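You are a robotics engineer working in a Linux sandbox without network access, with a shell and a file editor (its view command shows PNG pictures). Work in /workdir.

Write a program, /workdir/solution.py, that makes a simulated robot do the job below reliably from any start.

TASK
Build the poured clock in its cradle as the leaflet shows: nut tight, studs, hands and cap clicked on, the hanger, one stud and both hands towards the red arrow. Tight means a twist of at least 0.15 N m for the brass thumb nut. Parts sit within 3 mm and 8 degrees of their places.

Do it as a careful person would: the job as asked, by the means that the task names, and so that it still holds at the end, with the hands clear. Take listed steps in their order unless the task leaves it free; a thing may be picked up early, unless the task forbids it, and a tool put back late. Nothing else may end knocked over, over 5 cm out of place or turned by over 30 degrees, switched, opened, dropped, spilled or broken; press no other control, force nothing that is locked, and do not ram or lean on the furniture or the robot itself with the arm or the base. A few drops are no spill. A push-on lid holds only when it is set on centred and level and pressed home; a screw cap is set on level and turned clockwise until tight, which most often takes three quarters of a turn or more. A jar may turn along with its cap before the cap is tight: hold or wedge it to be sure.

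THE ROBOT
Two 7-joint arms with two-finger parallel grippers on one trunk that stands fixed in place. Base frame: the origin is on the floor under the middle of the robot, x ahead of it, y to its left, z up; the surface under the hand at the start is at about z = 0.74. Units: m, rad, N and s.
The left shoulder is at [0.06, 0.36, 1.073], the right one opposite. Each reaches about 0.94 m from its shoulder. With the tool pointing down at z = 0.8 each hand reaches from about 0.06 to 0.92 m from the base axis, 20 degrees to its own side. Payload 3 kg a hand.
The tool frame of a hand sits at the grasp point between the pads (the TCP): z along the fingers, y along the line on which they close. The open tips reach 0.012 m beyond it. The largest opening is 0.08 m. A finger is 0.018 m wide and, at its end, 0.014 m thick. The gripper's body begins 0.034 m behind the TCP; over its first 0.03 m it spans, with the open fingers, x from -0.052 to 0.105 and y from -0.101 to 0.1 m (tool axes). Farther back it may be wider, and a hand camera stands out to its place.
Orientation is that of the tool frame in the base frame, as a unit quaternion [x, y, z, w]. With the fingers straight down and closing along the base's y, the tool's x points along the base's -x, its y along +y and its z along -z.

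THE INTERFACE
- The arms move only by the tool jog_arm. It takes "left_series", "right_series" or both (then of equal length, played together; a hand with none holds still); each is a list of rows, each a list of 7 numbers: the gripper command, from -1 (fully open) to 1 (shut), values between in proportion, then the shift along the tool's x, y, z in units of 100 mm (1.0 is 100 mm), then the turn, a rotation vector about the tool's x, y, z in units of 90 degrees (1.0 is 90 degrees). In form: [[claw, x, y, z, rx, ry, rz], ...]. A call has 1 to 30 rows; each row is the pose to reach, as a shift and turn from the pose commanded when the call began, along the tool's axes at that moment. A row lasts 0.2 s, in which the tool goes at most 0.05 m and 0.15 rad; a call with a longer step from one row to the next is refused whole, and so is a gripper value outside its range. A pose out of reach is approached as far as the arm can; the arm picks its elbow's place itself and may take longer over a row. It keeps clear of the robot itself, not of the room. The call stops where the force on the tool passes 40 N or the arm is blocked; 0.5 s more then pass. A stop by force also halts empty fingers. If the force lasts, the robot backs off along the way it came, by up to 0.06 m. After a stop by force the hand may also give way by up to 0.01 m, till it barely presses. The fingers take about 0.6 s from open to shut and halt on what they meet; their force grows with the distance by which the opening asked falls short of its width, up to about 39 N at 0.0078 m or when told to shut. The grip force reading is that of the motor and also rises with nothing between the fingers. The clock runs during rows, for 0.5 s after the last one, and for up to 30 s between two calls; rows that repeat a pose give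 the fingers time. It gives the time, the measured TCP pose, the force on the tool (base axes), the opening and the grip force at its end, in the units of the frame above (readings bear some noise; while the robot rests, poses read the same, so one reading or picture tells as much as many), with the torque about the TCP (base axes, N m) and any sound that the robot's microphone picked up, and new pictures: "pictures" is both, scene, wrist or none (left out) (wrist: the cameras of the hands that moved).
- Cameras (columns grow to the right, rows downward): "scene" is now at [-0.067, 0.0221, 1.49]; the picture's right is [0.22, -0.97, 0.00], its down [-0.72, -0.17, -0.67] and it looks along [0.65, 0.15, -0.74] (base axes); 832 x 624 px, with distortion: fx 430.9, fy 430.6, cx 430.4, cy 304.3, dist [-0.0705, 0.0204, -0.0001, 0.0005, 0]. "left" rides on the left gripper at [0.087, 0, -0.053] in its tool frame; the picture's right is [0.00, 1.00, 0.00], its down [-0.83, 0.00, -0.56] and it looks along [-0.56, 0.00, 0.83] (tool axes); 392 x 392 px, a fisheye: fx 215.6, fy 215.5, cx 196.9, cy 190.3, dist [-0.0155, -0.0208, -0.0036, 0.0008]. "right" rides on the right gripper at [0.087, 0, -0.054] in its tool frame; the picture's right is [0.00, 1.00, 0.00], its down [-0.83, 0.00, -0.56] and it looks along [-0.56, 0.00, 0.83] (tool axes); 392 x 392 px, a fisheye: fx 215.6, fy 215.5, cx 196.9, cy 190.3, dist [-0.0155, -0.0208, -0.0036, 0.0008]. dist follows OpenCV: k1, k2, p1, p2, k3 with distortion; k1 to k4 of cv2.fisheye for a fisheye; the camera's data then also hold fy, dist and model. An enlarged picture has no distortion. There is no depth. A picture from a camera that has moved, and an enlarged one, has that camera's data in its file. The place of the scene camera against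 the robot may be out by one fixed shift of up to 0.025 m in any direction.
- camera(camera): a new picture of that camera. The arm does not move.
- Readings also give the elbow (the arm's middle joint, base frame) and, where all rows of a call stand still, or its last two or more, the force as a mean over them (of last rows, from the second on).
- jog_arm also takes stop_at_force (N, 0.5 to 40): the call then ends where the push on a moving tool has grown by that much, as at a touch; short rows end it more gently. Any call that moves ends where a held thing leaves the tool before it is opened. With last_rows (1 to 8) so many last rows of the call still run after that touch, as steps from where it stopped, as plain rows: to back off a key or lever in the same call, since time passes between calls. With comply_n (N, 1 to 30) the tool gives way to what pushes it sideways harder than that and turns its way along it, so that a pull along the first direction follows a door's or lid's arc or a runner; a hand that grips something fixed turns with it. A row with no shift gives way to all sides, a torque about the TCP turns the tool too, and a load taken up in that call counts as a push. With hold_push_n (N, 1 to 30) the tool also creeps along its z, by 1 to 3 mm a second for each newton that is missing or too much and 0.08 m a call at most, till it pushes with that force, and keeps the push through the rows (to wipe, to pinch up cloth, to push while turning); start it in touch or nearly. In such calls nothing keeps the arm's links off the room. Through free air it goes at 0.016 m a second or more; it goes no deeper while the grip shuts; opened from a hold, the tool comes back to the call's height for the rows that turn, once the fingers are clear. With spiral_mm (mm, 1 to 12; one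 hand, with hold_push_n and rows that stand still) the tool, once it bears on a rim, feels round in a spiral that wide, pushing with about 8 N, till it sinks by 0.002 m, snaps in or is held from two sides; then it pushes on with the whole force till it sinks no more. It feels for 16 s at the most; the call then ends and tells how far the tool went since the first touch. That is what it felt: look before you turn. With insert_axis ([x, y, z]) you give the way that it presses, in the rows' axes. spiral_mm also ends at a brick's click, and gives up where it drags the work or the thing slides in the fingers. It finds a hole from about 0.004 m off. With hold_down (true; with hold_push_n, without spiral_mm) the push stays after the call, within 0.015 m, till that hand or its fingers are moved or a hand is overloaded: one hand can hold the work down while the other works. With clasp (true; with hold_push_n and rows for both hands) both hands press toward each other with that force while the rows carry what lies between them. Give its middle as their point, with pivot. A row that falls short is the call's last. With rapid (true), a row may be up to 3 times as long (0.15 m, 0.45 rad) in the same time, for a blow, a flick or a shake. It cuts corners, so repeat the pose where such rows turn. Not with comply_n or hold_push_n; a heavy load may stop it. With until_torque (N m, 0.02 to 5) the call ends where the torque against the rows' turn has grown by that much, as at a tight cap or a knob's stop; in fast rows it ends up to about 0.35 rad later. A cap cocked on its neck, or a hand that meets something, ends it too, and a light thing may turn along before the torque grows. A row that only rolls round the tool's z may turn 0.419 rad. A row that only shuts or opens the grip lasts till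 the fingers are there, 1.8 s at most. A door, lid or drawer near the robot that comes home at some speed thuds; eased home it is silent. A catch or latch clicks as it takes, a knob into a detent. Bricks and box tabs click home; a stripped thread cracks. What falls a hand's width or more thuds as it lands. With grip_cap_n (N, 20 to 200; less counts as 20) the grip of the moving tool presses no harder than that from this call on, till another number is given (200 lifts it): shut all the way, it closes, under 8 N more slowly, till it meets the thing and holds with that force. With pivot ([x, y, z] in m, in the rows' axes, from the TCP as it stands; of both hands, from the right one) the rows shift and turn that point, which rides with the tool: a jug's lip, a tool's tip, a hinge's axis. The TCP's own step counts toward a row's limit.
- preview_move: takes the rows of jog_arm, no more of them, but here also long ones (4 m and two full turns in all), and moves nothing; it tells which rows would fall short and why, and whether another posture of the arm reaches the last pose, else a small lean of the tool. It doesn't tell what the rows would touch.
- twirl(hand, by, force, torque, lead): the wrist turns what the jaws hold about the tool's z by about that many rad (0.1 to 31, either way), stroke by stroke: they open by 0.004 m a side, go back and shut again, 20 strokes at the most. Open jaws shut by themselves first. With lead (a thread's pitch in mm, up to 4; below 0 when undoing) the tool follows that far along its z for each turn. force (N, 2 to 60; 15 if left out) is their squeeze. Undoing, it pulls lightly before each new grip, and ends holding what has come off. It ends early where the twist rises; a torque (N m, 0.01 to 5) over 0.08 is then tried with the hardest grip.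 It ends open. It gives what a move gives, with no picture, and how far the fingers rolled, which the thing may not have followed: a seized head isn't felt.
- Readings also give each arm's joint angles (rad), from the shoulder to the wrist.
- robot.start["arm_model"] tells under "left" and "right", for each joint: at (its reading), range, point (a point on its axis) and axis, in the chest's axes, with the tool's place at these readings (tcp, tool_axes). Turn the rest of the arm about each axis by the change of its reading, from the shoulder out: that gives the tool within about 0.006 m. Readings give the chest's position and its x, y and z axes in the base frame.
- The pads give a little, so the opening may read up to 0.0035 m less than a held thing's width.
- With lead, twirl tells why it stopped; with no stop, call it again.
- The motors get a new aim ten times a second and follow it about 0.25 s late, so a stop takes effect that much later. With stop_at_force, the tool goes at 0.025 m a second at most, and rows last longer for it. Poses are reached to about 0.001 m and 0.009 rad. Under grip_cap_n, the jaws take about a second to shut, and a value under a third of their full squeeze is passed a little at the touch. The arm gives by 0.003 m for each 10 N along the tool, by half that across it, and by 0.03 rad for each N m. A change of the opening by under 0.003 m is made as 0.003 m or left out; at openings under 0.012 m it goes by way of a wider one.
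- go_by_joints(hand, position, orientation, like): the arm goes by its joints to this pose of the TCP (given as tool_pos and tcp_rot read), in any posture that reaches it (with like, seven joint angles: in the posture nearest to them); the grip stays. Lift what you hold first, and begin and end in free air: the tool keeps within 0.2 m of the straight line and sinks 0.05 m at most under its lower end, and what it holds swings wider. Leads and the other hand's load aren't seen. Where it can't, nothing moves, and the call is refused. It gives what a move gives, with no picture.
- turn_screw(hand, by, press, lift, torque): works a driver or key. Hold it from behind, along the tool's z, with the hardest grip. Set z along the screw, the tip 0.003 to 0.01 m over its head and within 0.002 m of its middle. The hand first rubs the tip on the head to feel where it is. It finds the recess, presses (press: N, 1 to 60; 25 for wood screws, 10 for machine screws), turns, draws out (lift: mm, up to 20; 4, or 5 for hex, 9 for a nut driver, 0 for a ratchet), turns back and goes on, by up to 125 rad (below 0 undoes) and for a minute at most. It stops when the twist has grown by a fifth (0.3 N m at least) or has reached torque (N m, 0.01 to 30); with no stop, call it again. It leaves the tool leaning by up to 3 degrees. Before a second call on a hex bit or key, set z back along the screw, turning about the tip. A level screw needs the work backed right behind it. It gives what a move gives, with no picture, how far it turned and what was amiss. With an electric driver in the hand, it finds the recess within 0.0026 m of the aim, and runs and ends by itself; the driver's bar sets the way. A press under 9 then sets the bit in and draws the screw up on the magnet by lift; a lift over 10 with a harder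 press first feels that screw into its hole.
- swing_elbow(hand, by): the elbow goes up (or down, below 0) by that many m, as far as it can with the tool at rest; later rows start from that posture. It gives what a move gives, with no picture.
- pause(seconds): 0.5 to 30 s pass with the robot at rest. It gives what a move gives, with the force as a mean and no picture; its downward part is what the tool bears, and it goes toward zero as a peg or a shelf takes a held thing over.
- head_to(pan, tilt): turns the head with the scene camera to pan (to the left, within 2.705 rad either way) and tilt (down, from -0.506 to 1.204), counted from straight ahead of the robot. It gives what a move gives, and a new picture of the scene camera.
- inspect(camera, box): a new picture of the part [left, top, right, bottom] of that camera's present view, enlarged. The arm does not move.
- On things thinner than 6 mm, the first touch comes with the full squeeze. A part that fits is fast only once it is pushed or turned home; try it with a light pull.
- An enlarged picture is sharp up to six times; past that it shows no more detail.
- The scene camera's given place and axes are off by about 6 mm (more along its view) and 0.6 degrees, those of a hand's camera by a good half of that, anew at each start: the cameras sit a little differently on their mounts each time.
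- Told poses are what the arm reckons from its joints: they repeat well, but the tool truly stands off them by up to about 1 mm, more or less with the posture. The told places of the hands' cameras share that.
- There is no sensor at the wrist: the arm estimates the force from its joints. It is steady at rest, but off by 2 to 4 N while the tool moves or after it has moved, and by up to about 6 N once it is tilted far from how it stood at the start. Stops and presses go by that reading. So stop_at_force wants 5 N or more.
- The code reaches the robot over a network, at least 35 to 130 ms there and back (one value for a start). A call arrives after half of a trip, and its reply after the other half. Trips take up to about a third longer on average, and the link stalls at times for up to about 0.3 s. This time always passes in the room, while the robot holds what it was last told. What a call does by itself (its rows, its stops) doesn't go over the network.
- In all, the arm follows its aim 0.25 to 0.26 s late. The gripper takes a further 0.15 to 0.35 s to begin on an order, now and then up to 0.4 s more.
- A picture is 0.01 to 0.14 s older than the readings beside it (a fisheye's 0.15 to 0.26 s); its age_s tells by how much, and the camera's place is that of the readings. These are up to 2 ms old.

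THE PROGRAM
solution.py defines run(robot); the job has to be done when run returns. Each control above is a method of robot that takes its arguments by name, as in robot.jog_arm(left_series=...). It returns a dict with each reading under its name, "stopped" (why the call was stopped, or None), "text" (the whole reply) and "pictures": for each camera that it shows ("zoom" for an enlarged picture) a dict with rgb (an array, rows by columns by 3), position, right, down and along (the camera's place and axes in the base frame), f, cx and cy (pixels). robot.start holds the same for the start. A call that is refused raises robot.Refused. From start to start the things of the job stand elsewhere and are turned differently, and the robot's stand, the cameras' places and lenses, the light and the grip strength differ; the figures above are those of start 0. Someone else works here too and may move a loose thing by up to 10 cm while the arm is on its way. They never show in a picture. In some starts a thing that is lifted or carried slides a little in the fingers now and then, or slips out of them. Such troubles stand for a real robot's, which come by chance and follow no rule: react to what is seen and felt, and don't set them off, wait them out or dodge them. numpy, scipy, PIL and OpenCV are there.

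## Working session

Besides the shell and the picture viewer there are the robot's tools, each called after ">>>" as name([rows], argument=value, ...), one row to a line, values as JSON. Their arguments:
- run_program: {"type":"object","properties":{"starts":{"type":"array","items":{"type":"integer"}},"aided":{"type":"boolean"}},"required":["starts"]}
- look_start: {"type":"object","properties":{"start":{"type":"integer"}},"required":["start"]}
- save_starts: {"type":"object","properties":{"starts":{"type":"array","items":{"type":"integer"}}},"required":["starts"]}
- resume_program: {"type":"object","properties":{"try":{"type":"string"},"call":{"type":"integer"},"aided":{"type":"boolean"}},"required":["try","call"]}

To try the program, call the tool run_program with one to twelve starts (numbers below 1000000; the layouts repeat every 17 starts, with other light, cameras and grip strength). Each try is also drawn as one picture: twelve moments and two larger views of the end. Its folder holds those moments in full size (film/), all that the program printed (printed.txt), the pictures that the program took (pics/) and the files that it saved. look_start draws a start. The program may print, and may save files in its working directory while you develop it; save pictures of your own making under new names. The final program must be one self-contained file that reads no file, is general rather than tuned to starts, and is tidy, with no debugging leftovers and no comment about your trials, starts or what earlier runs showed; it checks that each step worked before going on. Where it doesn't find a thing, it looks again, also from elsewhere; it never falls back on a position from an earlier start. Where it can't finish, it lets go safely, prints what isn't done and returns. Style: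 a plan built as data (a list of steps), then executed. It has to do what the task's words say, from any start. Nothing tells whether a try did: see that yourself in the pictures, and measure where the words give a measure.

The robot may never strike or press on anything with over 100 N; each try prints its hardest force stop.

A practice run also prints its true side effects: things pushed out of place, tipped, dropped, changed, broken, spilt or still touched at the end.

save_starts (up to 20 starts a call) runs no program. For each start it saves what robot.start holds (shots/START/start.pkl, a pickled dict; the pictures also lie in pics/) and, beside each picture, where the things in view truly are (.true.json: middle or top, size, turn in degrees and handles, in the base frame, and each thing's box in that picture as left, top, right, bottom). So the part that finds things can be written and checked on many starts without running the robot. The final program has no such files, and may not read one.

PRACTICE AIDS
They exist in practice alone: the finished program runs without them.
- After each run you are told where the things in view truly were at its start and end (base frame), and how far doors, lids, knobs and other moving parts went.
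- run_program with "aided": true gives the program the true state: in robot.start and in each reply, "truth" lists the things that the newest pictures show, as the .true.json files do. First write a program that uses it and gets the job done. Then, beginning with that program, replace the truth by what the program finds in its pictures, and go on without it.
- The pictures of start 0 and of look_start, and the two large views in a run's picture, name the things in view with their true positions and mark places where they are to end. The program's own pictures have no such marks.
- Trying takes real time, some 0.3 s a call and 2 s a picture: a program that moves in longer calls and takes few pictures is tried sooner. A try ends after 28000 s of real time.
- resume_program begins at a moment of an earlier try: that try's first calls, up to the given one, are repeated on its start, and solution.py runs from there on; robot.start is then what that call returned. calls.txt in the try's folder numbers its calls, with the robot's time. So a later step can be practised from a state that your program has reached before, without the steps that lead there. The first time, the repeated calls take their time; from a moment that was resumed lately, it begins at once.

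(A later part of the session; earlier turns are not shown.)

```bash
cd /workdir; W=170 dev/lg 071_start286 1 2 | grep -v "^[0-9]" | head -50
```

```text
=== step 1 at call 17 real 33s: movement into the nest, hanger to the arrow
 survey cra:[744 -39] mov:[562 284] fac:[731 270] nut:[447 -238] stu:[805 -309],[775 -251],[677 -324],[872 -409] yel:[663 -230] whi:[666 -289] cap:[838 -395]
 obs4 fitted<identify s0.90 [561.5 289.6 749.4] y67.5 t0.7 d[0.7 5.6 0.4] || movement[560, 280, 773]y-112t0 face[734, 273, 782]y12t0
 route 0.4s left cost 1.32 mid [0,0,8.9] pick [561.3 288.7 766.3] hd 67 ln -5 rl 1 place [741.6 -40.9 787.9] hd -11 ln -5 rl 0
 obs6 spot<sight s0.94 [562.2 289.5 748.8] y-112.5 t0.5 d[0.7 0,0.6] || movement[560, 280, 773]y-112t0 face[734, 273, 782]y12t0
 obs7 spot<sight s0.80 [563.2 288.9 747.9] y-112.5 t0.4 d[1,0.6 0.9] || movement[560, 280, 773]y-112t0 face[734, 273, 782]y12t0
 obs8 see_load<spot s0.82 [1.3 0.2 16.6] y0.0 t174.0 d[0,0.2 0.1]
 obs9 spot<sight s0.90 [740.7 -41.8 769.9] y168.8 t0.0 d[-1.6 0.7 -1.1] || cradle[727, -38, 763]y169t0 movement[739, -51, 823]y-110t1
 obs10 see_load<spot s0.83 [1.3 0.3 16.7] y0.0 t173.5 d[0,0.1 0.1]
 obs11 spot<sight s0.84 [740.6 -41,769.6] y168.7 t0.0 d[0.1 0.8 0.4] || cradle[727, -38, 763]y169t0 movement[732, -39, 812]y170t1
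 obs12 fitted<identify s0.74 [739.7 -38.2 769.2] y169.5 t0.9 d[0.9 2.8 -1.8] || cradle[727, -38, 763]y169t0 movement[733, -39, 794]y170t0
 obs14 fitted<identify s0.74 [739.7 -38.2 769.2] y169.5 t0.9 d[-4.3 3.4 -2.7] || cradle[727, -38, 763]y169t0 movement[733, -39, 794]y170t0
=== step 2 at call 124 real 220s: face over the shaft
 survey cra:[743 -39] mov:[756 -41] fac:[733 273] nut:[445 -240] stu:[776 -253],[806 -311],[677 -327],[873 -412] yel:[662 -231] whi:[665 -291] cap:[839 -398]
 obs16 fitted<identify s0.95 [730.9 274.6 778.6] y0.0 t0.4 d[-2,2,0.4] || face[734, 273, 782]y12t0 cradle[727, -38, 763]y169t0
 obs18 lift_face<fit_face s0.74 [729.7 273.8 778.6] y0.0 t0.1 d[-1.1 0.9 0,] || face[734, 273, 782]y12t0 cradle[727, -38, 763]y169t0
 obs19 hold_face<fit_face s0.82 [736.4 -42.1 828.2] y-170.0 t18.5 d[-2.8 -5.2 -1.6] || face[743, -43, 832]y2t18 movement[733, -39, 794]y170t0
 obs20 hold_face<fit_face s0.80 [740.1 -37.4 829.4] y-169.9 t18.5 d[0,0.2 0,] || face[746, -39, 833]y2t18 movement[733, -39, 794]y170t0
 obs21 check_cradle<fit_face s0.78 [738.9 -39.9 741,] y169.5 t0.0 d[0.8 -1.7 0.1] || cradle[727, -38, 763]y169t0 movement[733, -39, 794]y170t0
 obs22 fitted<identify s0.96 [743,-42.2 785.9] y169.2 t0.1 d[3.3 -4,-1.1] || face[743, -42, 789]y1t0 movement[733, -40, 794]y169t0
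>>> face over the shaft: the face does not lie flat round the shaft
 obs24 fitted<identify s0.95 [743.3 -42.8 786.1] y169.2 t0.6 d[3.6 -4.6 0.9] || face[743, -42, 789]y1t0 movement[733, -40, 794]y169t0
>>> face over the shaft: the face does not lie flat round the shaft
 obs26 fitted<identify s0.95 [742.9 -41.8 786.3] y169.2 t0.4 d[3.2 -3.6 0.7] || face[743, -42, 789]y1t0 movement[733, -40, 794]y169t0
>>> face over the shaft: the face does not lie flat round the shaft
 obs28 fitted<identify s0.96 [742.7 -42.5 785.9] y169.2 t0.0 d[3,-4.2 -1.1] || face[743, -42, 789]y1t0 movement[733, -40, 794]y169t0
>>> face over the shaft: the face does not lie flat round the shaft
 obs30 fitted<identify s0.96 [743.2 -42.5 786.9] y169.2 t0.5 d[3.5 -4.2 0.1] || face[743, -42, 789]y1t0 movement[733, -40, 794]y169t0
>>> face over the shaft: the face does not lie flat round the shaft
 obs32 fitted<identify s0.95 [742.9 -41.9 786.6] y169.2 t0.5 d[3.2 -3.7 0.5] || face[743, -42, 789]y1t0 movement[733, -40, 794]y169t0
>>> face over the shaft: the face does not lie flat round the shaft
 obs34 fitted<identify s0.96 [743.2 -42.1 785.9] y169.2 t0.2 d[3.4 -3.9 -1.2] || face[743, -42, 789]y1t0 movement[733, -40, 794]y169t0
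>>> face over the shaft: the face does not lie flat round the shaft
 obs36 fitted<identify s0.96 [742.8 -42.6 786.4] y169.2 t0.5 d[3.1 -4.4 0.6] || face[743, -42, 789]y1t0 movement[733, -40, 794]y169t0
>>> face over the shaft: the face does not lie flat round the shaft
 obs38 fitted<identify s0.95 [743,-41.9 786.3] y169.2 t0.5 d[3.3 -3.7 0.8] || face[743, -42, 789]y1t0 movement[733, -40, 794]y169t0
>>> face over the shaft: the face does not lie flat round the shaft
 obs40 fitted<identify s0.96 [742.9 -42.3 785.9] y169.2 t0.1 d[3.2 -4,-1.1] || face[743, -42, 789]y1t0 movement[733, -40, 794]y169t0
>>> face over the shaft: the face does not lie flat round the shaft
>>> Not done: face over the shaft; nut tight, a stud hole to the arrow; first stud clicked in; second stud clicked in; third stud clicked in; fourth stud clicked in; yell
=== end at call 242 real 444s
```

```bash
cd /workdir; sed -n '/=== step 9/,$p' runs/071_start288/log.txt | sed 's/  */ /g; s/\[ /[/g' | cut -c1-200 | head -90
```

```text
=== step 9 at call 457 real 1120s: white hand clicked on, to the arrow
458 1122s travel<park r [472.6 -440.2 972.7] hd -1 ln 0 rl 0 F[1. 1. 0.] w29.9 J[-0.1 -0.2 -0.1 2.6 -0. 0.8 -0.1] e1.40
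459 1125s travel<park r [340.4 -500.1 1009.1] hd -15 ln 0 rl 0 F[-0. 2. 1.] w29.9 J[-0.3 -0.7 -0.2 2.9 -0.2 1. -0.1] e1.37
 survey fac:[661 121] stu:[635 190],[663 49],[578 107],[719 132] yel:[659 121] whi:[610 -141] cap:[548 95],[751 -149]
462 1126s travel<examine r [340.4 -500. 1009.2] hd -15 ln -0 rl 0 F[-0. 2. 1.] w29.9 J[-0.3 -0.7 -0.2 2.9 -0.2 1. -0.1] e1.37
463 1134s travel<examine r [702.3 -147.3 853.4] hd 21 ln -0 rl 0 F[-1. 0. 2.] w80.0 J[0.3 0.7 0.1 1.7 -0. 0.8 -0. ] e1.27
464 1135s travel<examine r [702.3 -147.8 853.5] hd 21 ln -0 rl 0 F[-1. 1. 2.] w80.0 J[0.3 0.7 0.1 1.7 -0. 0.8 -0. ] e1.27
466 1138s travel<examine r [626.5 -113.8 824.2] hd 21 ln -0 rl 0 F[2. 1. 1.] w80.0 J[0.3 0.6 0.1 2. -0.1 0.6 0.1] e1.30
 obs108 fitted<identify s0.95 [606.6 -140.6 757.2] yaw 3.3 tilt 0.8 d[-3.1 0.7 0.2] || white[635, -139, 759]y3t0 cap[750, -148, 753]y15t0
 route 0.3s left cost 0.98 mid [-2. 0. 9.6] pick [608.8 -140.5 768.8] hd -177 ln -1 rl -0 place [652. 118.8 823.1] hd 13 ln 0 rl 0
468 1145s travel<park r [340.4 -499.6 1010.8] hd -15 ln -0 rl -0 F[0. 1. 0.] w80.0 J[-0.3 -0.7 -0.2 2.9 -0.2 1. -0.1] e1.37
469 1147s travel<park r [340.6 -499.5 1010.7] hd -15 ln -0 rl -0 F[0. 1. 0.] w80.0 J[-0.2 -0.7 -0.2 2.9 -0.2 1. -0.1] e1.37
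470 1148s travel<sight l [339.5 500.1 1010. ] hd 15 ln -0 rl -0 F[-1. -0. 0.] w24.6 J[-0.1 -0.7 -0.4 2.9 -0.3 1. 0.1] e1.36
471 1155s travel<sight l [632.5 96.5 860.8] hd -68 ln -1 rl -0 F[-2. 2. 0.] w35.7 J[0.6 0.5 -0.1 1.9 0.1 0.7 -0.8] e1.30
472 1158s travel<sight l [606.8 -138.9 805.5] hd -97 ln -1 rl 0 F[-2. 0. -0.] w35.7 J[0.7 0.9 0. 1.3 0. 0.9 -1. ] e1.20
 obs110 spot<sight s0.89 [609.1 -141.2 758.1] yaw 3.2 tilt 0.5 d[2.5 -0.7 0.8] || white[635, -139, 759]y3t0 cap[750, -148, 753]y15t0
474 1162s travel<sight l [609.1 -140.3 794.4] hd -177 ln -1 rl 0 F[-3. 1. -0.] w35.7 J[0.6 1. 0.2 1.3 -0.2 0.9 -2.2] e1.18
 obs111 spot<sight s0.95 [609.1 -141.4 758.5] yaw 3.2 tilt 0.6 d[-0. -0.1 0.5] || white[635, -139, 759]y3t0 cap[750, -148, 753]y15t0
476 1163s grip<close_on l [609. -140.3 794.5] hd -177 ln -1 rl 0 F[-3. 2. -0.] w25.8 
477 1164s lower<close_on l [611.3 -140.9 777.7] hd -177 ln -1 rl 0 F[-1. -0. 0.] w25.8 
478 1166s lower<close_on l [611.5 -141.1 770.3] hd -177 ln -1 rl 0 F[-2. -0. -2.] w25.8 
479 1168s grip<close_on l [611.5 -141.2 770.5] hd -177 ln -1 rl -0 F[-1. -1. -3.] w14.8 
480 1169s rise<pick l [611.1 -140.9 800.3] hd -177 ln -1 rl -0 F[-2. 1. -2.] w14.8 
481 1170s travel<sight l [621.1 -113.5 841.4] hd -165 ln -1 rl -0 F[-1. 2. -2.] w0.0 stopped in row 4 (left hand): the held thing left the tool; J[0.5 0.9 0.2 1.4 -0.2 0.9 -2.1] e1.22
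 !! stopped in row 4 (left hand): the held thing left the tool; the commanded pose is now the measured one
>>> white hand clicked on, to the arrow: the white hand has slipped out of the fingers
482 1172s let_go<recover l [620.9 -113.6 841. ] hd -165 ln -1 rl -0 F[-2. 2. -1.] w9.9 
483 1174s rise<let_go l [620.7 -112.9 871.6] hd -165 ln -1 rl -0 F[-2. 1. -4.] w9.9 
484 1180s travel<park l [463.9 436.8 975.4] hd -28 ln -0 rl -0 F[-0. 0. -4.] w9.9 J[0. -0.3 -0.2 2.6 -0.1 0.8 -0.6] e1.40
485 1184s travel<park l [338.8 499.3 1008.3] hd 15 ln 0 rl -0 F[-0. 2. 0.] w9.9 J[-0.3 -0.7 -0.2 2.9 -0.2 1. -0.1] e1.37
 survey fac:[661 121] stu:[635 190],[661 50],[578 107],[718 132] yel:[658 121] whi:[594 -125] cap:[548 94],[749 -148]
488 1185s travel<examine l [338.8 499.3 1008.3] hd 15 ln 0 rl -0 F[-1. 2. 0.] w9.9 J[-0.3 -0.7 -0.2 2.9 -0.2 1. -0.1] e1.37
489 1192s travel<examine l [695.5 117.2 907.6] hd 27 ln 0 rl 0 F[-1. 0. 1.] w80.0 J[0.3 0.6 0.1 1.7 -0.1 0.9 0.9] e1.29
490 1194s travel<examine l [695.6 116.1 907.7] hd 27 ln 0 rl 0 F[-1. 0. -0.] w80.0 J[0.3 0.6 0.1 1.7 -0.1 0.9 0.9] e1.29
492 1196s travel<examine l [614.8 142.3 877.7] hd 27 ln -0 rl 0 F[-2. 2. 0.] w80.0 J[0.3 0.4 0.1 2. -0.1 0.7 0.9] e1.33
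 obs112 fitted<identify s0.57 [654. 120.1 804.9] yaw -165.9 tilt 1.2 d[0. 0.9 -6.5] || nut[654, 120, 796]y58t0 movement[645, 118, 794]y-167t0
 obs114 fitted<identify s0.60 [653.9 120.1 804.7] yaw -166.0 tilt 1.9 d[-0. 0.9 -6.7] || nut[654, 120, 796]y58t0 movement[645, 118, 794]y-167t0
 route 0.5s none
 route 1.3s none
 route 5.7s none
494 1212s travel<park l [338.5 498.7 1009.3] hd 15 ln -0 rl -0 F[-3. 1. -1.] w80.0 J[-0.2 -0.7 -0.2 2.9 -0.2 1. -0.1] e1.36
495 1214s travel<park l [338.6 498.8 1009.4] hd 15 ln -0 rl -0 F[-3. 1. -1.] w80.0 J[-0.2 -0.7 -0.2 2.9 -0.2 1. -0.1] e1.36
496 1214s travel<sight r [340.6 -500.1 1010.6] hd -15 ln -0 rl -0 F[0. 1. -1.] w80.0 J[-0.3 -0.7 -0.2 2.9 -0.2 1. -0.1] e1.37
497 1222s travel<sight r [658.5 -98.8 884. ] hd 70 ln 0 rl 0 F[0. 0. 1.] w25.8 J[0.3 0.5 0.1 1.8 -0.1 0.8 -0.8] e1.30
498 1225s travel<sight r [656.7 67.9 853.2] hd 90 ln 0 rl 0 F[1. 2. 1.] w25.8 J[0.5 0.8 0.2 1.4 -0.2 0.9 -0.9] e1.22
 obs116 spot<sight s0.52 [652.7 118.8 803.1] yaw -166.0 tilt 2.5 d[-1.2 -1.3 -1.6] || nut[654, 120, 796]y58t0 movement[645, 118, 794]y-167t0
500 1229s travel<sight r [603. 107.7 841. ] hd 10 ln -0 rl 0 F[-0. 1. -0.] w25.8 J[0.8 0.8 -0.1 1.5 0.1 0.9 0.5] e1.24
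 obs117 spot<sight s0.65 [652.7 120. 802.6] yaw -166.3 tilt 1.3 d[-0. 1.2 -0.5] || nut[654, 120, 796]y58t0 movement[645, 118, 794]y-167t0
502 1230s grip<close_on r [603. 107.7 841. ] hd 10 ln -0 rl 0 F[-0. 0. -0.] w15.9 
503 1231s lower<close_on r [601.5 107.8 822.6] hd 10 ln -0 rl 0 F[0. 1. 3.] w15.9 
504 1233s lower<close_on r [602. 107.9 814.7] hd 10 ln -0 rl 0 F[0. 1. 2.] w15.9 
505 1234s grip<close_on r [602.2 107.6 814.9] hd 10 ln 0 rl -0 F[0. 2. 1.] w0.0 
>>> white hand clicked on, to the arrow: the fingers have missed the white hand
506 1236s let_go<recover r [602.2 107.6 815. ] hd 10 ln 0 rl -0 F[0. 2. 1.] w9.9 
507 1238s rise<let_go r [602.6 107.7 845. ] hd 10 ln 0 rl -0 F[-1. 2. -1.] w9.9 
508 1244s travel<park r [460.4 -434.7 971.8] hd -9 ln -0 rl 0 F[1. 2. -1.] w9.9 J[0.2 -0.3 -0.4 2.6 -0.2 0.8 0.1] e1.40
509 1248s travel<park r [339.1 -499.4 1010.8] hd -15 ln -0 rl -0 F[-0. 0. -0.] w9.9 J[-0. -0.8 -0.5 2.9 -0.4 1. 0.1] e1.35
 survey fac:[661 121] stu:[635 190],[719 132],[661 50],[579 107] yel:[658 121] whi:[594 -125] cap:[548 94],[749 -148]
512 1255s travel<examine l [617.5 94.2 914.7] hd -67 ln -0 rl -0 F[-0. 2. -2.] w80.0 J[0.3 0.4 0.1 2. -0.1 0.8 -0.7] e1.33
513 1257s travel<examine l [617.5 50.3 907.6] hd -73 ln 0 rl -0 F[-1. 2. -1.] w80.0 J[0.4 0.5 0.1 1.9 -0.1 0.8 -0.7] e1.32
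515 1260s travel<examine l [656.2 124.2 877.7] hd -73 ln 0 rl -0 F[-2. 2. -1.] w80.0 J[0.3 0.5 0.1 1.9 -0.1 0.8 -0.9] e1.31
 obs118 fitted<identify s0.60 [655.4 120.8 806. ] yaw -167.9 tilt 0.4 d[1.4 1.6 -5.5] || nut[655, 120, 796]y58t0 movement[646, 118, 794]y-167t0
 obs120 fitted<identify s0.56 [655.8 120.9 806.5] yaw -164.0 tilt 23.0 d[1.9 1.7 -5. ] || nut[655, 120, 796]y58t0 movement[646, 118, 794]y-167t0
517 1267s travel<park l [339.2 499.4 1009.4] hd 15 ln -0 rl -0 F[-1. -0. -3.] w80.0 J[-0.3 -0.7 -0.2 2.9 -0.2 1. -0.1] e1.37
518 1268s travel<park l [339.3 499.3 1009.3] hd 15 ln -0 rl -0 F[-1. -0. -3.] w80.0 J[-0.3 -0.7 -0.2 2.9 -0.2 1. -0.1] e1.37
519 1269s travel<click_on r [339.2 -499.4 1010.8] hd -15 ln -0 rl -0 F[-1. 0. 0.] w9.9 J[-0. -0.8 -0.5 2.9 -0.4 1. 0.1] e1.35
520 1276s travel<click_on r [664.1 -99.4 893.7] hd 31 ln -0 rl -0 F[-1. 0. 1.] w29.9 J[0.6 0.5 -0.2 1.8 0.1 0.8 -0.2] e1.30
521 1279s travel<click_on r [656.4 120.4 857.7] hd 45 ln 0 rl -0 F[1. 1. 2.] w29.9 J[0.7 1. -0.1 1.1 0.1 1. -0.1] e1.19
 obs122 spot<glance s0.47 [652.4 118.1 809.3] yaw -163.0 tilt 1.2 d[-2.9 -2.7 -1.4] || nut[655, 120, 796]y58t0 yellow[637, 116, 805]y-167t0
523 1281s grip<click_on r [656.4 120.5 857.8] hd 45 ln 0 rl -0 F[1. 1. 2.] w9.9 
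524 1282s lower<press r [652.2 118. 831. ] hd 45 ln 0 rl -0 F[1. 2. 0.] w9.9 
525 1284s lower<press r [652.2 118.3 824.9] hd 45 ln 0 rl -0 F[-0. 2. 0.] w9.9 
526 1285s press<click_on r [652.6 118.5 822.5] hd 45 ln -0 rl -0 F[1. 1. -0.] w9.9 
527 1286s press<click_on r [652.3 117.8 820.4] hd 45 ln 0 rl 0 F[0. 2. 0.] w9.9 
528 1287s press<click_on r [652.7 118.3 819.3] hd 45 ln 0 rl -0 F[-1. 1. 4.] w9.9 
529 1288s press<click_on r [652.9 118.6 819.2] hd 45 ln -1 rl -0 F[-2. 0. 7.] w9.9 
530 1289s press<click_on r [653.1 118.6 819.2] hd 45 ln -0 rl 0 F[-2. -0. 11.] w9.9 
531 1290s press<click_on r [653. 118.6 819.2] hd 45 ln -0 rl 0 F[-1. -1. 14.] w9.9 
532 1291s press<click_on r [653.1 118.7 819.1] hd 45 ln -0 rl -0 F[-3. -3. 19.] w9.9 
533 1292s press<click_on r [653.1 118.7 819.1] hd 45 ln -0 rl -0 F[-3. -2. 22.] w9.9 
534 1293s press<click_on r [653. 118.7 819.1] hd 45 ln -0 rl -0 F[-2. -2. 25.] w9.9 
535 1294s press<click_on r [653.1 118.8 819. ] hd 45 ln -0 rl 0 F[-5. -4. 30.] w9.9 
536 1295s press<click_on r [653.1 118.7 819. ] hd 45 ln -0 rl 0 F[-3. -2. 32.] w9.9 
537 1296s press<click_on r [653. 118.8 819. ] hd 45 ln -0 rl -0 F[-4. -2. 37.] w9.9 
538 1297s press<click_on r [652.8 118.8 818.8] hd 45 ln -0 rl -0 F[-3. -2. 39.] w9.9 
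539 1298s press<click_on r [654.2 118.9 819.2] hd 45 ln -0 rl -0 F[0. -0. 6.] w9.9 stopped in row 2 (right hand): the force on the tool passed 
540 1300s rise<press r [653.4 118.9 847.5] hd 45 ln -0 rl -0 F[1. 2. -1.] w9.9 
541 1300s travel<click_on r [653.5 119. 847.6] hd 45 ln -0 rl -0 F[1. 2. -1.] w9.9 J[0.7 1. -0.1 1.2 0.1 1. -0.1] e1.19
542 1303s travel<click_on r [655.9 120.7 858.6] hd 45 ln 0 rl 0 F[1. 2. 0.] w29.9 J[0.7 1. -0.1 1.2 0.1 1. -0.1] e1.19
 obs123 spot<glance s0.42 [654.6 123.7 811.2] yaw -172.9 tilt 2.3 d[-0.7 2.9 0.5] || nut[655, 120, 796]y58t0 movement[646, 118, 794]y-167t0
```

```bash
cd /workdir; sed -n '/^542 /,/^600 /p' runs/071_start288/log.txt | sed 's/  */ /g; s/\[ /[/g; s/ J\[.*//' | grep -v "travel<\(park\|examine\)" | cut -c1-170 | head -50; dev/ob 071_start288 "[112,113,116,117,118,119,122,123,124,125,128,129]" 4 380
```

```text
542 1303s travel<click_on r [655.9 120.7 858.6] hd 45 ln 0 rl 0 F[1. 2. 0.] w29.9
 obs123 spot<glance s0.42 [654.6 123.7 811.2] yaw -172.9 tilt 2.3 d[-0.7 2.9 0.5] || nut[655, 120, 796]y58t0 movement[646, 118, 794]y-167t0
 obs124 fitted<identify s0.57 [670.3 124.9 807.1] yaw -166.5 tilt 4.4 d[16.4 5.7 -4.4] || nut[655, 120, 796]y58t0 face[654, 120, 789]y10t0
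 obs126 fitted<identify s0.53 [669.4 124.4 809.1] yaw -167.5 tilt 9.5 d[15.5 5.1 -2.3] || nut[655, 120, 796]y58t0 face[654, 120, 789]y10t0
>>> white hand clicked on, to the arrow: the white hand is not where it was seen
549 1313s let_go<recover r [632.6 144.9 877.2] hd -10 ln -0 rl 0 F[-1. 2. -1.] w80.0 
550 1314s rise<let_go r [632.7 144.3 906.8] hd -10 ln -0 rl 0 F[-0. 0. 0.] w80.0 
553 1326s park<park r [340.5 -499.7 1009.8] hd -15 ln -0 rl 0 F[0. 1. 0.] w80.0
 survey fac:[661 122] stu:[635 190],[719 132],[661 50],[579 107] yel:[658 121] whi:[594 -125] cap:[548 94],[749 -148]
 obs128 fitted<identify s0.60 [655.8 120.9 804.5] yaw -166.5 tilt 0.4 d[1.9 1.7 -6.9] || nut[655, 120, 796]y58t0 movement[646, 118, 794]y-167t0
 obs130 fitted<identify s0.64 [656.4 121. 803.2] yaw -166.3 tilt 3.3 d[2.5 1.8 -8.3] || nut[655, 120, 796]y58t0 movement[646, 118, 794]y-167t0
 route 0.4s none
 route 1.2s none
 route 5.0s none
563 1361s travel<sight r [657.8 -98.1 892. ] hd 3 ln 0 rl -0 F[-2. -1. 0.] w80.0
564 1364s travel<sight r [641.5 144.3 851.4] hd 10 ln 0 rl 0 F[-0. 2. 2.] w80.0
 obs132 spot<sight s0.56 [655. 121. 801.6] yaw -166.6 tilt 3.6 d[-1.5 -0.1 -1.6] || nut[655, 120, 796]y58t0 movement[646, 118, 794]y-167t0
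566 1368s travel<sight r [630.1 110.6 839.5] hd 90 ln 0 rl 0 F[-1. 0. -0.] w80.0
 obs133 spot<sight s0.48 [655.2 120.8 800.3] yaw -166.3 tilt 2.7 d[0.3 -0.2 -1.3] || nut[655, 120, 796]y58t0 face[654, 120, 789]y10t0
568 1370s grip<close_on r [630.1 110.6 839.5] hd 90 ln 0 rl 0 F[-1. 0. -0.] w76.8 
569 1371s lower<close_on r [629.5 110.7 820.6] hd 90 ln 0 rl 0 F[1. 2. 0.] w76.8 
570 1373s lower<close_on r [629.6 110.4 812.9] hd 90 ln 0 rl 0 F[0. 2. 2.] w76.8 stopped in row 7 (right hand): the force on the tool changed 
571 1375s grip<close_on r [631. 109.9 813.4] hd 90 ln -0 rl -0 F[4. 1. 1.] w49.0 
572 1376s rise<shift_clear r [629.1 110.7 843.1] hd 90 ln 0 rl -0 F[-1. 2. -3.] w49.0 
573 1380s travel<set_aside r [374. 10.2 800.9] hd 47 ln -1 rl -3 F[-2. 2. -0.] w49.0
574 1384s lower<set_aside r [374.8 10.8 783.8] hd 47 ln -1 rl -3 F[-0. 1. -1.] w49.0 stopped in row 15 (right hand): the force on the tool change 
575 1386s let_go<set_aside r [374.8 10.7 783.8] hd 47 ln -1 rl -3 F[-0. 1. -0.] w58.9 
576 1387s rise<let_go r [373.6 11.1 813.3] hd 46 ln -1 rl -3 F[-1. 0. -0.] w58.9 
 survey cra:[654 120] fac:[371 4] stu:[409 61],[316 41],[430 -32],[336 -52] yel:[379 3] whi:[594 -125] cap:[749 -148]
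 obs134 measure_clock<survey_bench s0.25 [391.6 1.1 738. ] yaw -58.8 tilt 0.0 d[20.5 -2.6 -2. ] || face[396, 5, 759]y-33t0 movement[389, 10, 764]y150t0
>>> white hand clicked on, to the arrow: the cradle is not to be made out
586 1412s let_go<recover l [394.1 23.1 903.1] hd -49 ln 0 rl 0 F[-1. 0. 0.] w80.0 
587 1414s rise<let_go l [393.7 23.5 934. ] hd -49 ln 0 rl 0 F[-2. 2. -2.] w80.0 
 survey cra:[654 120] fac:[371 4] stu:[409 61],[429 -32],[316 41],[336 -52] yel:[379 3] whi:[594 -125] cap:[748 -148]
 obs136 measure_clock<survey_bench s0.28 [395.8 0.2 737.9] yaw -0.9 tilt 0.0 d[24.7 -3.5 -2.1] || face[396, 5, 759]y-33t0 nut[397, 5, 766]y15t0
>>> white hand clicked on, to the arrow: the cradle is not to be made out
597 1438s let_go<recover l [370.8 34.1 902.5] hd 1 ln 0 rl -0 F[-1. 1. -0.] w80.0 
598 1439s rise<let_go l [370.6 33.7 933.1] hd 1 ln 0 rl -0 F[-2. 1. -1.] w80.0 
```

View /tmp/m.png

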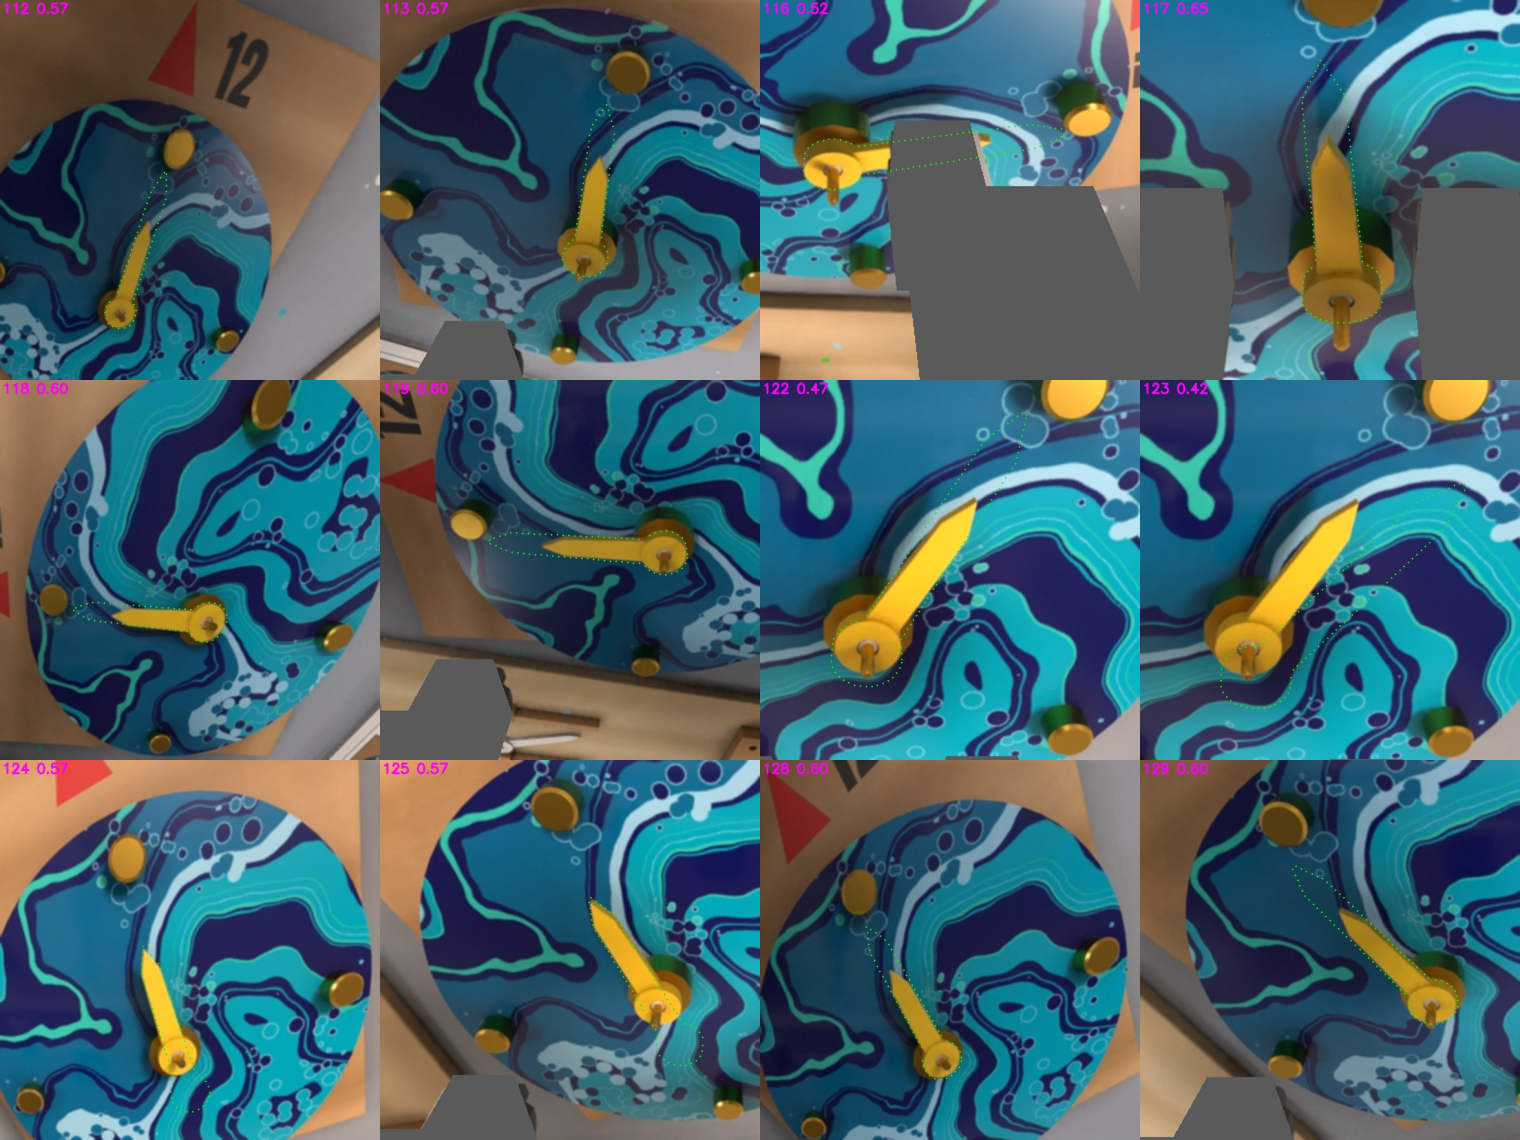

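```bash
cd /workdir; W=130 dev/lg 071_start286 1 1 | grep "lower<insert" | awk '{print $1,$5,$6,$7}' | tr '\n' ';'; echo; sed -n '/^11[5-9] /,/=== step 2/p' runs/071_start286/log.txt | sed 's/  */ /g' | cut -c1-150; dev/ob 071_start286 "[9,10,11,12,13,22]" 3 500
```

```text
39 [741.3 -41.1 791.4];42 [738.5 -41.1 792.9];45 [741.6 -41.6 792.3];48 [740.3 -41.4 792.4];51 [739.9 -41.5 792.6];54 [740.1 -43,792.3] hd;57 [739.7 -40.2 792.7];60 [738.6 -40.4 792.6];63 [738.7 -41,792.6] hd;66 [740.3 -41.2 792.1];69 [739.1 -40.5 792.9];72 [741.1 -41.9 792.3];75 [740.2 -41.1 792.4];78 [740.1 -41.6 792,];81 [739.8 -43.2 792,];84 [739.9 -39.9 792.1];87 [738.8 -40.2 792.1];90 [738.5 -41.4 792.1];93 [741.4 -42.2 792,];96 [741.6 -41,792.2] hd;99 [739,-42.3 792.3] hd;102 [738.8 -39.8 792.5];105 [741.2 -42.9 792.1];108 [741.8 -40.7 791.9];111 [740.4 -42.8 792.1];114 [739.6 -41.7 792.1];117 [740.8 -40,786.6] hd;
115 183s rise<insert l [739.6 -42.1 796.1] hd -12 ln -7 rl 0 F[ 2. 0. -1.] w55.3 
116 185s insert<seat_part l [740.1 -40.4 798.3] hd -11 ln -6 rl 0 F[ 1. 1. -2.] w55.3 
117 187s lower<insert l [740.8 -40. 786.6] hd -11 ln -6 rl 0 F[ 1. 1. -0.] w55.3 
118 189s let_go<fit_movement l [740.4 -39.7 786.5] hd -10 ln -6 rl 0 F[1. 2. 0.] w65.2 
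119 190s rise<let_go l [740.2 -39.9 816.6] hd -10 ln -6 rl 0 F[1. 1. 0.] w65.2 
120 191s travel<examine l [740.2 -39.7 816.4] hd -10 ln -6 rl 0 F[1. 1. 0.] w65.2 J[ 0.6 1.1 -0.2 1.1 0.1 0.9 0.3] e1.16
121 194s travel<examine l [725. -66. 896.4] hd -30 ln -0 rl -0 F[ 0. 1. -1.] w79.9 J[ 0.6 1. -0.1 0.9 0.1 1.2 0. ] e1.16
123 196s travel<examine l [756.2 -15.2 857.3] hd -30 ln -0 rl -0 F[ 0. 1. -1.] w79.9 J[ 0.5 1.1 -0.1 0.9 0.1 1.2 -0.1] e1.14
 obs12 fitted<identify s0.74 [739.7 -38.2 769.2] yaw 169.5 tilt 0.9 d[-0.9 2.8 -1.8] || cradle[727, -38, 763]y169t0 movement[733, -39, 794]y170t0
 obs14 fitted<identify s0.74 [739.7 -38.2 769.2] yaw 169.5 tilt 0.9 d[-4.3 3.4 -2.7] || cradle[727, -38, 763]y169t0 movement[733, -39, 794]y170t0
=== step 2 at call 124 real 220s: face over the shaft
```

View /tmp/m.png

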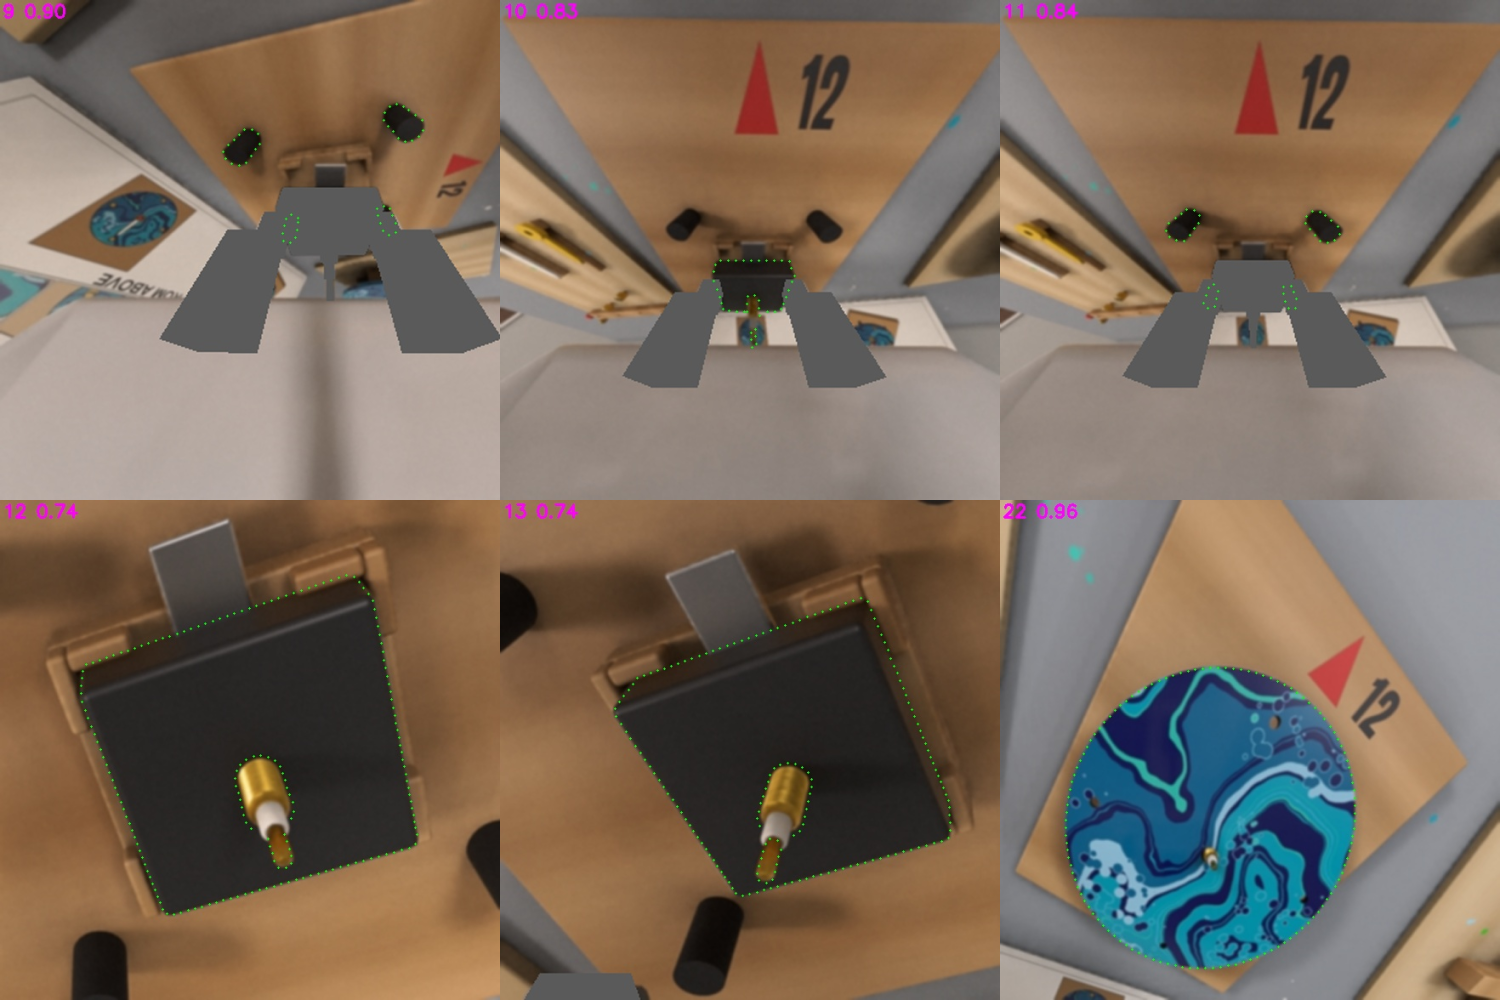

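```bash
cd /workdir; W=170 dev/lg 071_start282 8 8 | head -44
```

```text
=== step 8 at call 357 real 888s: yellow hand clicked on, to the arrow
 survey cra:[619 109] fac:[642 108] nut:[637 107] stu:[624 36],[637 177],[560 113],[701 100] yel:[618 -85] whi:[623 -145] cap:[711 -210]
 obs82 fitted<identify s0.94 [622,-84.9 757.6] y0.4 t0.3 d[3.5 0.4 0.6] || yellow[640, -85, 759]y0t0 white[649, -145, 759]y0t0
 route 0.2s right cost 1.44 mid [0,0,9.6] pick [622,-85,769.2] hd 0 ln 0 rl 0 place [635,106.3 816.4] hd 84 ln 0 rl 0
 obs84 spot<sight s0.90 [622.3 -85,757.1] y0.4 t0.7 d[0.3 0,0.4] || yellow[640, -85, 759]y0t0 white[649, -145, 759]y0t0
 obs85 spot<sight s0.89 [622.3 -84.9 757.4] y0.4 t0.5 d[0,0.1 0.3] || yellow[640, -85, 759]y0t0 white[649, -145, 759]y0t0
373 869s lower<close_on r [621.9 -84.5 777.1] hd 0 ln 0 rl 0 F[-1,-1,1] w26.2 
374 871s lower<close_on r [622.3 -85.2 769,] hd 0 ln 0 rl 0 F[2,-2,0] w26.2 
 obs86 see_load<spot s0.87 [0,0.2 11.8] y179.8 t179.9 d[0,0.2 0.2]
 obs87 spot<sight s0.64 [636.7 106.6 803.5] y84.3 t0.0 d[1.8 0.3 0.2] || nut[636, 107, 796]y8t0 movement[637, 116, 794]y84t0
 obs88 see_load<spot s0.84 [0,0.2 11.8] y179.7 t179.9 d[0,0.1 0,]
 obs89 spot<sight s0.88 [636.2 106.7 803,] y84.3 t0.0 d[0.5 0.1 0.5] || nut[636, 107, 796]y8t0 movement[637, 116, 794]y84t0
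382 886s insert<seat_part r [636.3 106.9 831.6] hd 84 ln 0 rl 0 F[0,1,2] w14.7 
383 889s lower<insert r [636.6 107,816.2] hd 84 ln 0 rl 0 F[0,-2,3] w14.7 
 obs90 spot<glance s0.85 [636.4 106.3 803.7] y82.9 t1.6 d[0.2 0.4 0.3] || nut[636, 107, 796]y8t0 movement[637, 116, 794]y84t0
393 914s lower<press l [636.8 106.2 824.7] hd -30 ln 0 rl 0 F[0,1,1] w10.6 
394 915s lower<press l [637.3 106.4 820.6] hd -30 ln 0 rl 0 F[-1,1,4] w10.6 
 obs91 spot<glance s0.89 [635.8 106.6 803.4] y79.1 t0.7 d[0.4 0.1 0.6] || nut[636, 106, 796]y8t0 movement[637, 115, 794]y84t0
 obs92 fitted<identify s0.87 [635.8 106.4 803.5] y78.9 t0.4 d[0.9 0.1 -1.3] || nut[636, 106, 796]y8t0 movement[637, 115, 794]y84t0
>>> yellow hand clicked on, to the arrow: the yellow hand is not in its place
 survey cra:[619 109] fac:[643 108] stu:[638 177],[702 99],[626 36],[561 113] yel:[638 105] whi:[624 -145] cap:[712 -210]
 obs94 fitted<identify s0.89 [636,105.7 803.8] y78.3 t0.8 d[1,0.6 -1,] || nut[636, 106, 796]y8t0 movement[637, 115, 794]y84t0
 obs96 spot<glance s0.85 [636,106.7 803.4] y78.7 t0.9 d[0,1,0.7] || nut[636, 106, 796]y8t0 movement[637, 115, 794]y84t0
 obs97 fitted<identify s0.74 [635.8 105.9 803.3] y78.0 t0.9 d[0.8 0.4 -1.5] || nut[636, 106, 796]y8t0 movement[637, 115, 794]y84t0
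 obs99 fitted<identify s0.71 [635.1 106.2 804.1] y76.4 t4.7 d[0.2 0.1 0.7] || nut[636, 106, 796]y8t0 movement[637, 115, 794]y84t0
>>> yellow hand clicked on, to the arrow: the yellow hand is not in its place
 survey cra:[619 109] fac:[643 108] stu:[638 177],[702 99],[625 36],[561 113] yel:[638 105] whi:[624 -145] cap:[712 -210]
 obs101 fitted<identify s0.85 [636.2 106.7 803.9] y78.3 t0.8 d[1.2 0.4 0.9] || nut[636, 106, 796]y8t0 movement[637, 115, 794]y84t0
 obs103 spot<glance s0.88 [635.8 106.7 803.4] y79.2 t0.8 d[0.4 0.1 0.7] || nut[636, 106, 796]y8t0 movement[637, 115, 794]y84t0
 obs104 fitted<identify s0.85 [636.3 106.6 803.6] y78.4 t0.8 d[1.3 0.4 -1.2] || nut[636, 106, 796]y8t0 movement[637, 115, 794]y84t0
>>> yellow hand clicked on, to the arrow: the yellow hand is not in its place
 survey cra:[620 108] fac:[643 108] stu:[638 177],[702 99],[626 36],[561 113] yel:[638 105] whi:[624 -145] cap:[711 -209]
 obs106 fitted<identify s0.88 [635.9 106.3 803.2] y78.8 t0.5 d[0.9 0,-1.6] || nut[636, 106, 796]y8t0 movement[637, 115, 794]y84t0
 obs108 spot<glance s0.87 [635.8 106.8 803.4] y79.3 t0.9 d[0.1 0.5 0.7] || nut[636, 106, 796]y8t0 movement[637, 115, 794]y84t0
 obs109 fitted<identify s0.88 [635.8 106.3 803.7] y78.9 t0.6 d[0.8 0.1 -1.1] || nut[636, 106, 796]y8t0 movement[637, 115, 794]y84t0
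>>> yellow hand clicked on, to the arrow: the yellow hand is not in its place
 survey cra:[619 109] fac:[643 108] stu:[638 177],[702 99],[625 36],[561 113] yel:[638 105] whi:[624 -145] cap:[712 -210]
 obs111 fitted<identify s0.88 [636,105.9 803.7] y78.2 t0.8 d[1,0.4 -1.1] || nut[636, 106, 796]y8t0 movement[637, 115, 794]y84t0
 obs113 spot<glance s0.87 [635.6 106.5 803.3] y78.6 t1.0 d[0.3 0.6 0.8] || nut[636, 106, 796]y8t0 movement[637, 115, 794]y84t0
 obs114 fitted<identify s0.88 [635.9 106.1 803.3] y78.3 t0.6 d[1,0.2 -1.5] || nut[636, 106, 796]y8t0 movement[637, 115, 794]y84t0
>>> yellow hand clicked on, to the arrow: the yellow hand is not in its place
 survey cra:[619 109] fac:[644 108] stu:[638 177],[702 99],[625 36],[561 113] yel:[638 105] whi:[624 -145] cap:[712 -210]
 obs116 fitted<identify s0.85 [636.2 106.6 803.4] y78.4 t0.7 d[1.2 0.3 -1.4] || nut[636, 106, 796]y8t0 movement[637, 115, 794]y84t0
 obs118 spot<glance s0.88 [635.9 106.6 803.4] y79.2 t0.7 d[0.2 0,0.6] || nut[636, 106, 796]y8t0 movement[637, 115, 794]y84t0
```

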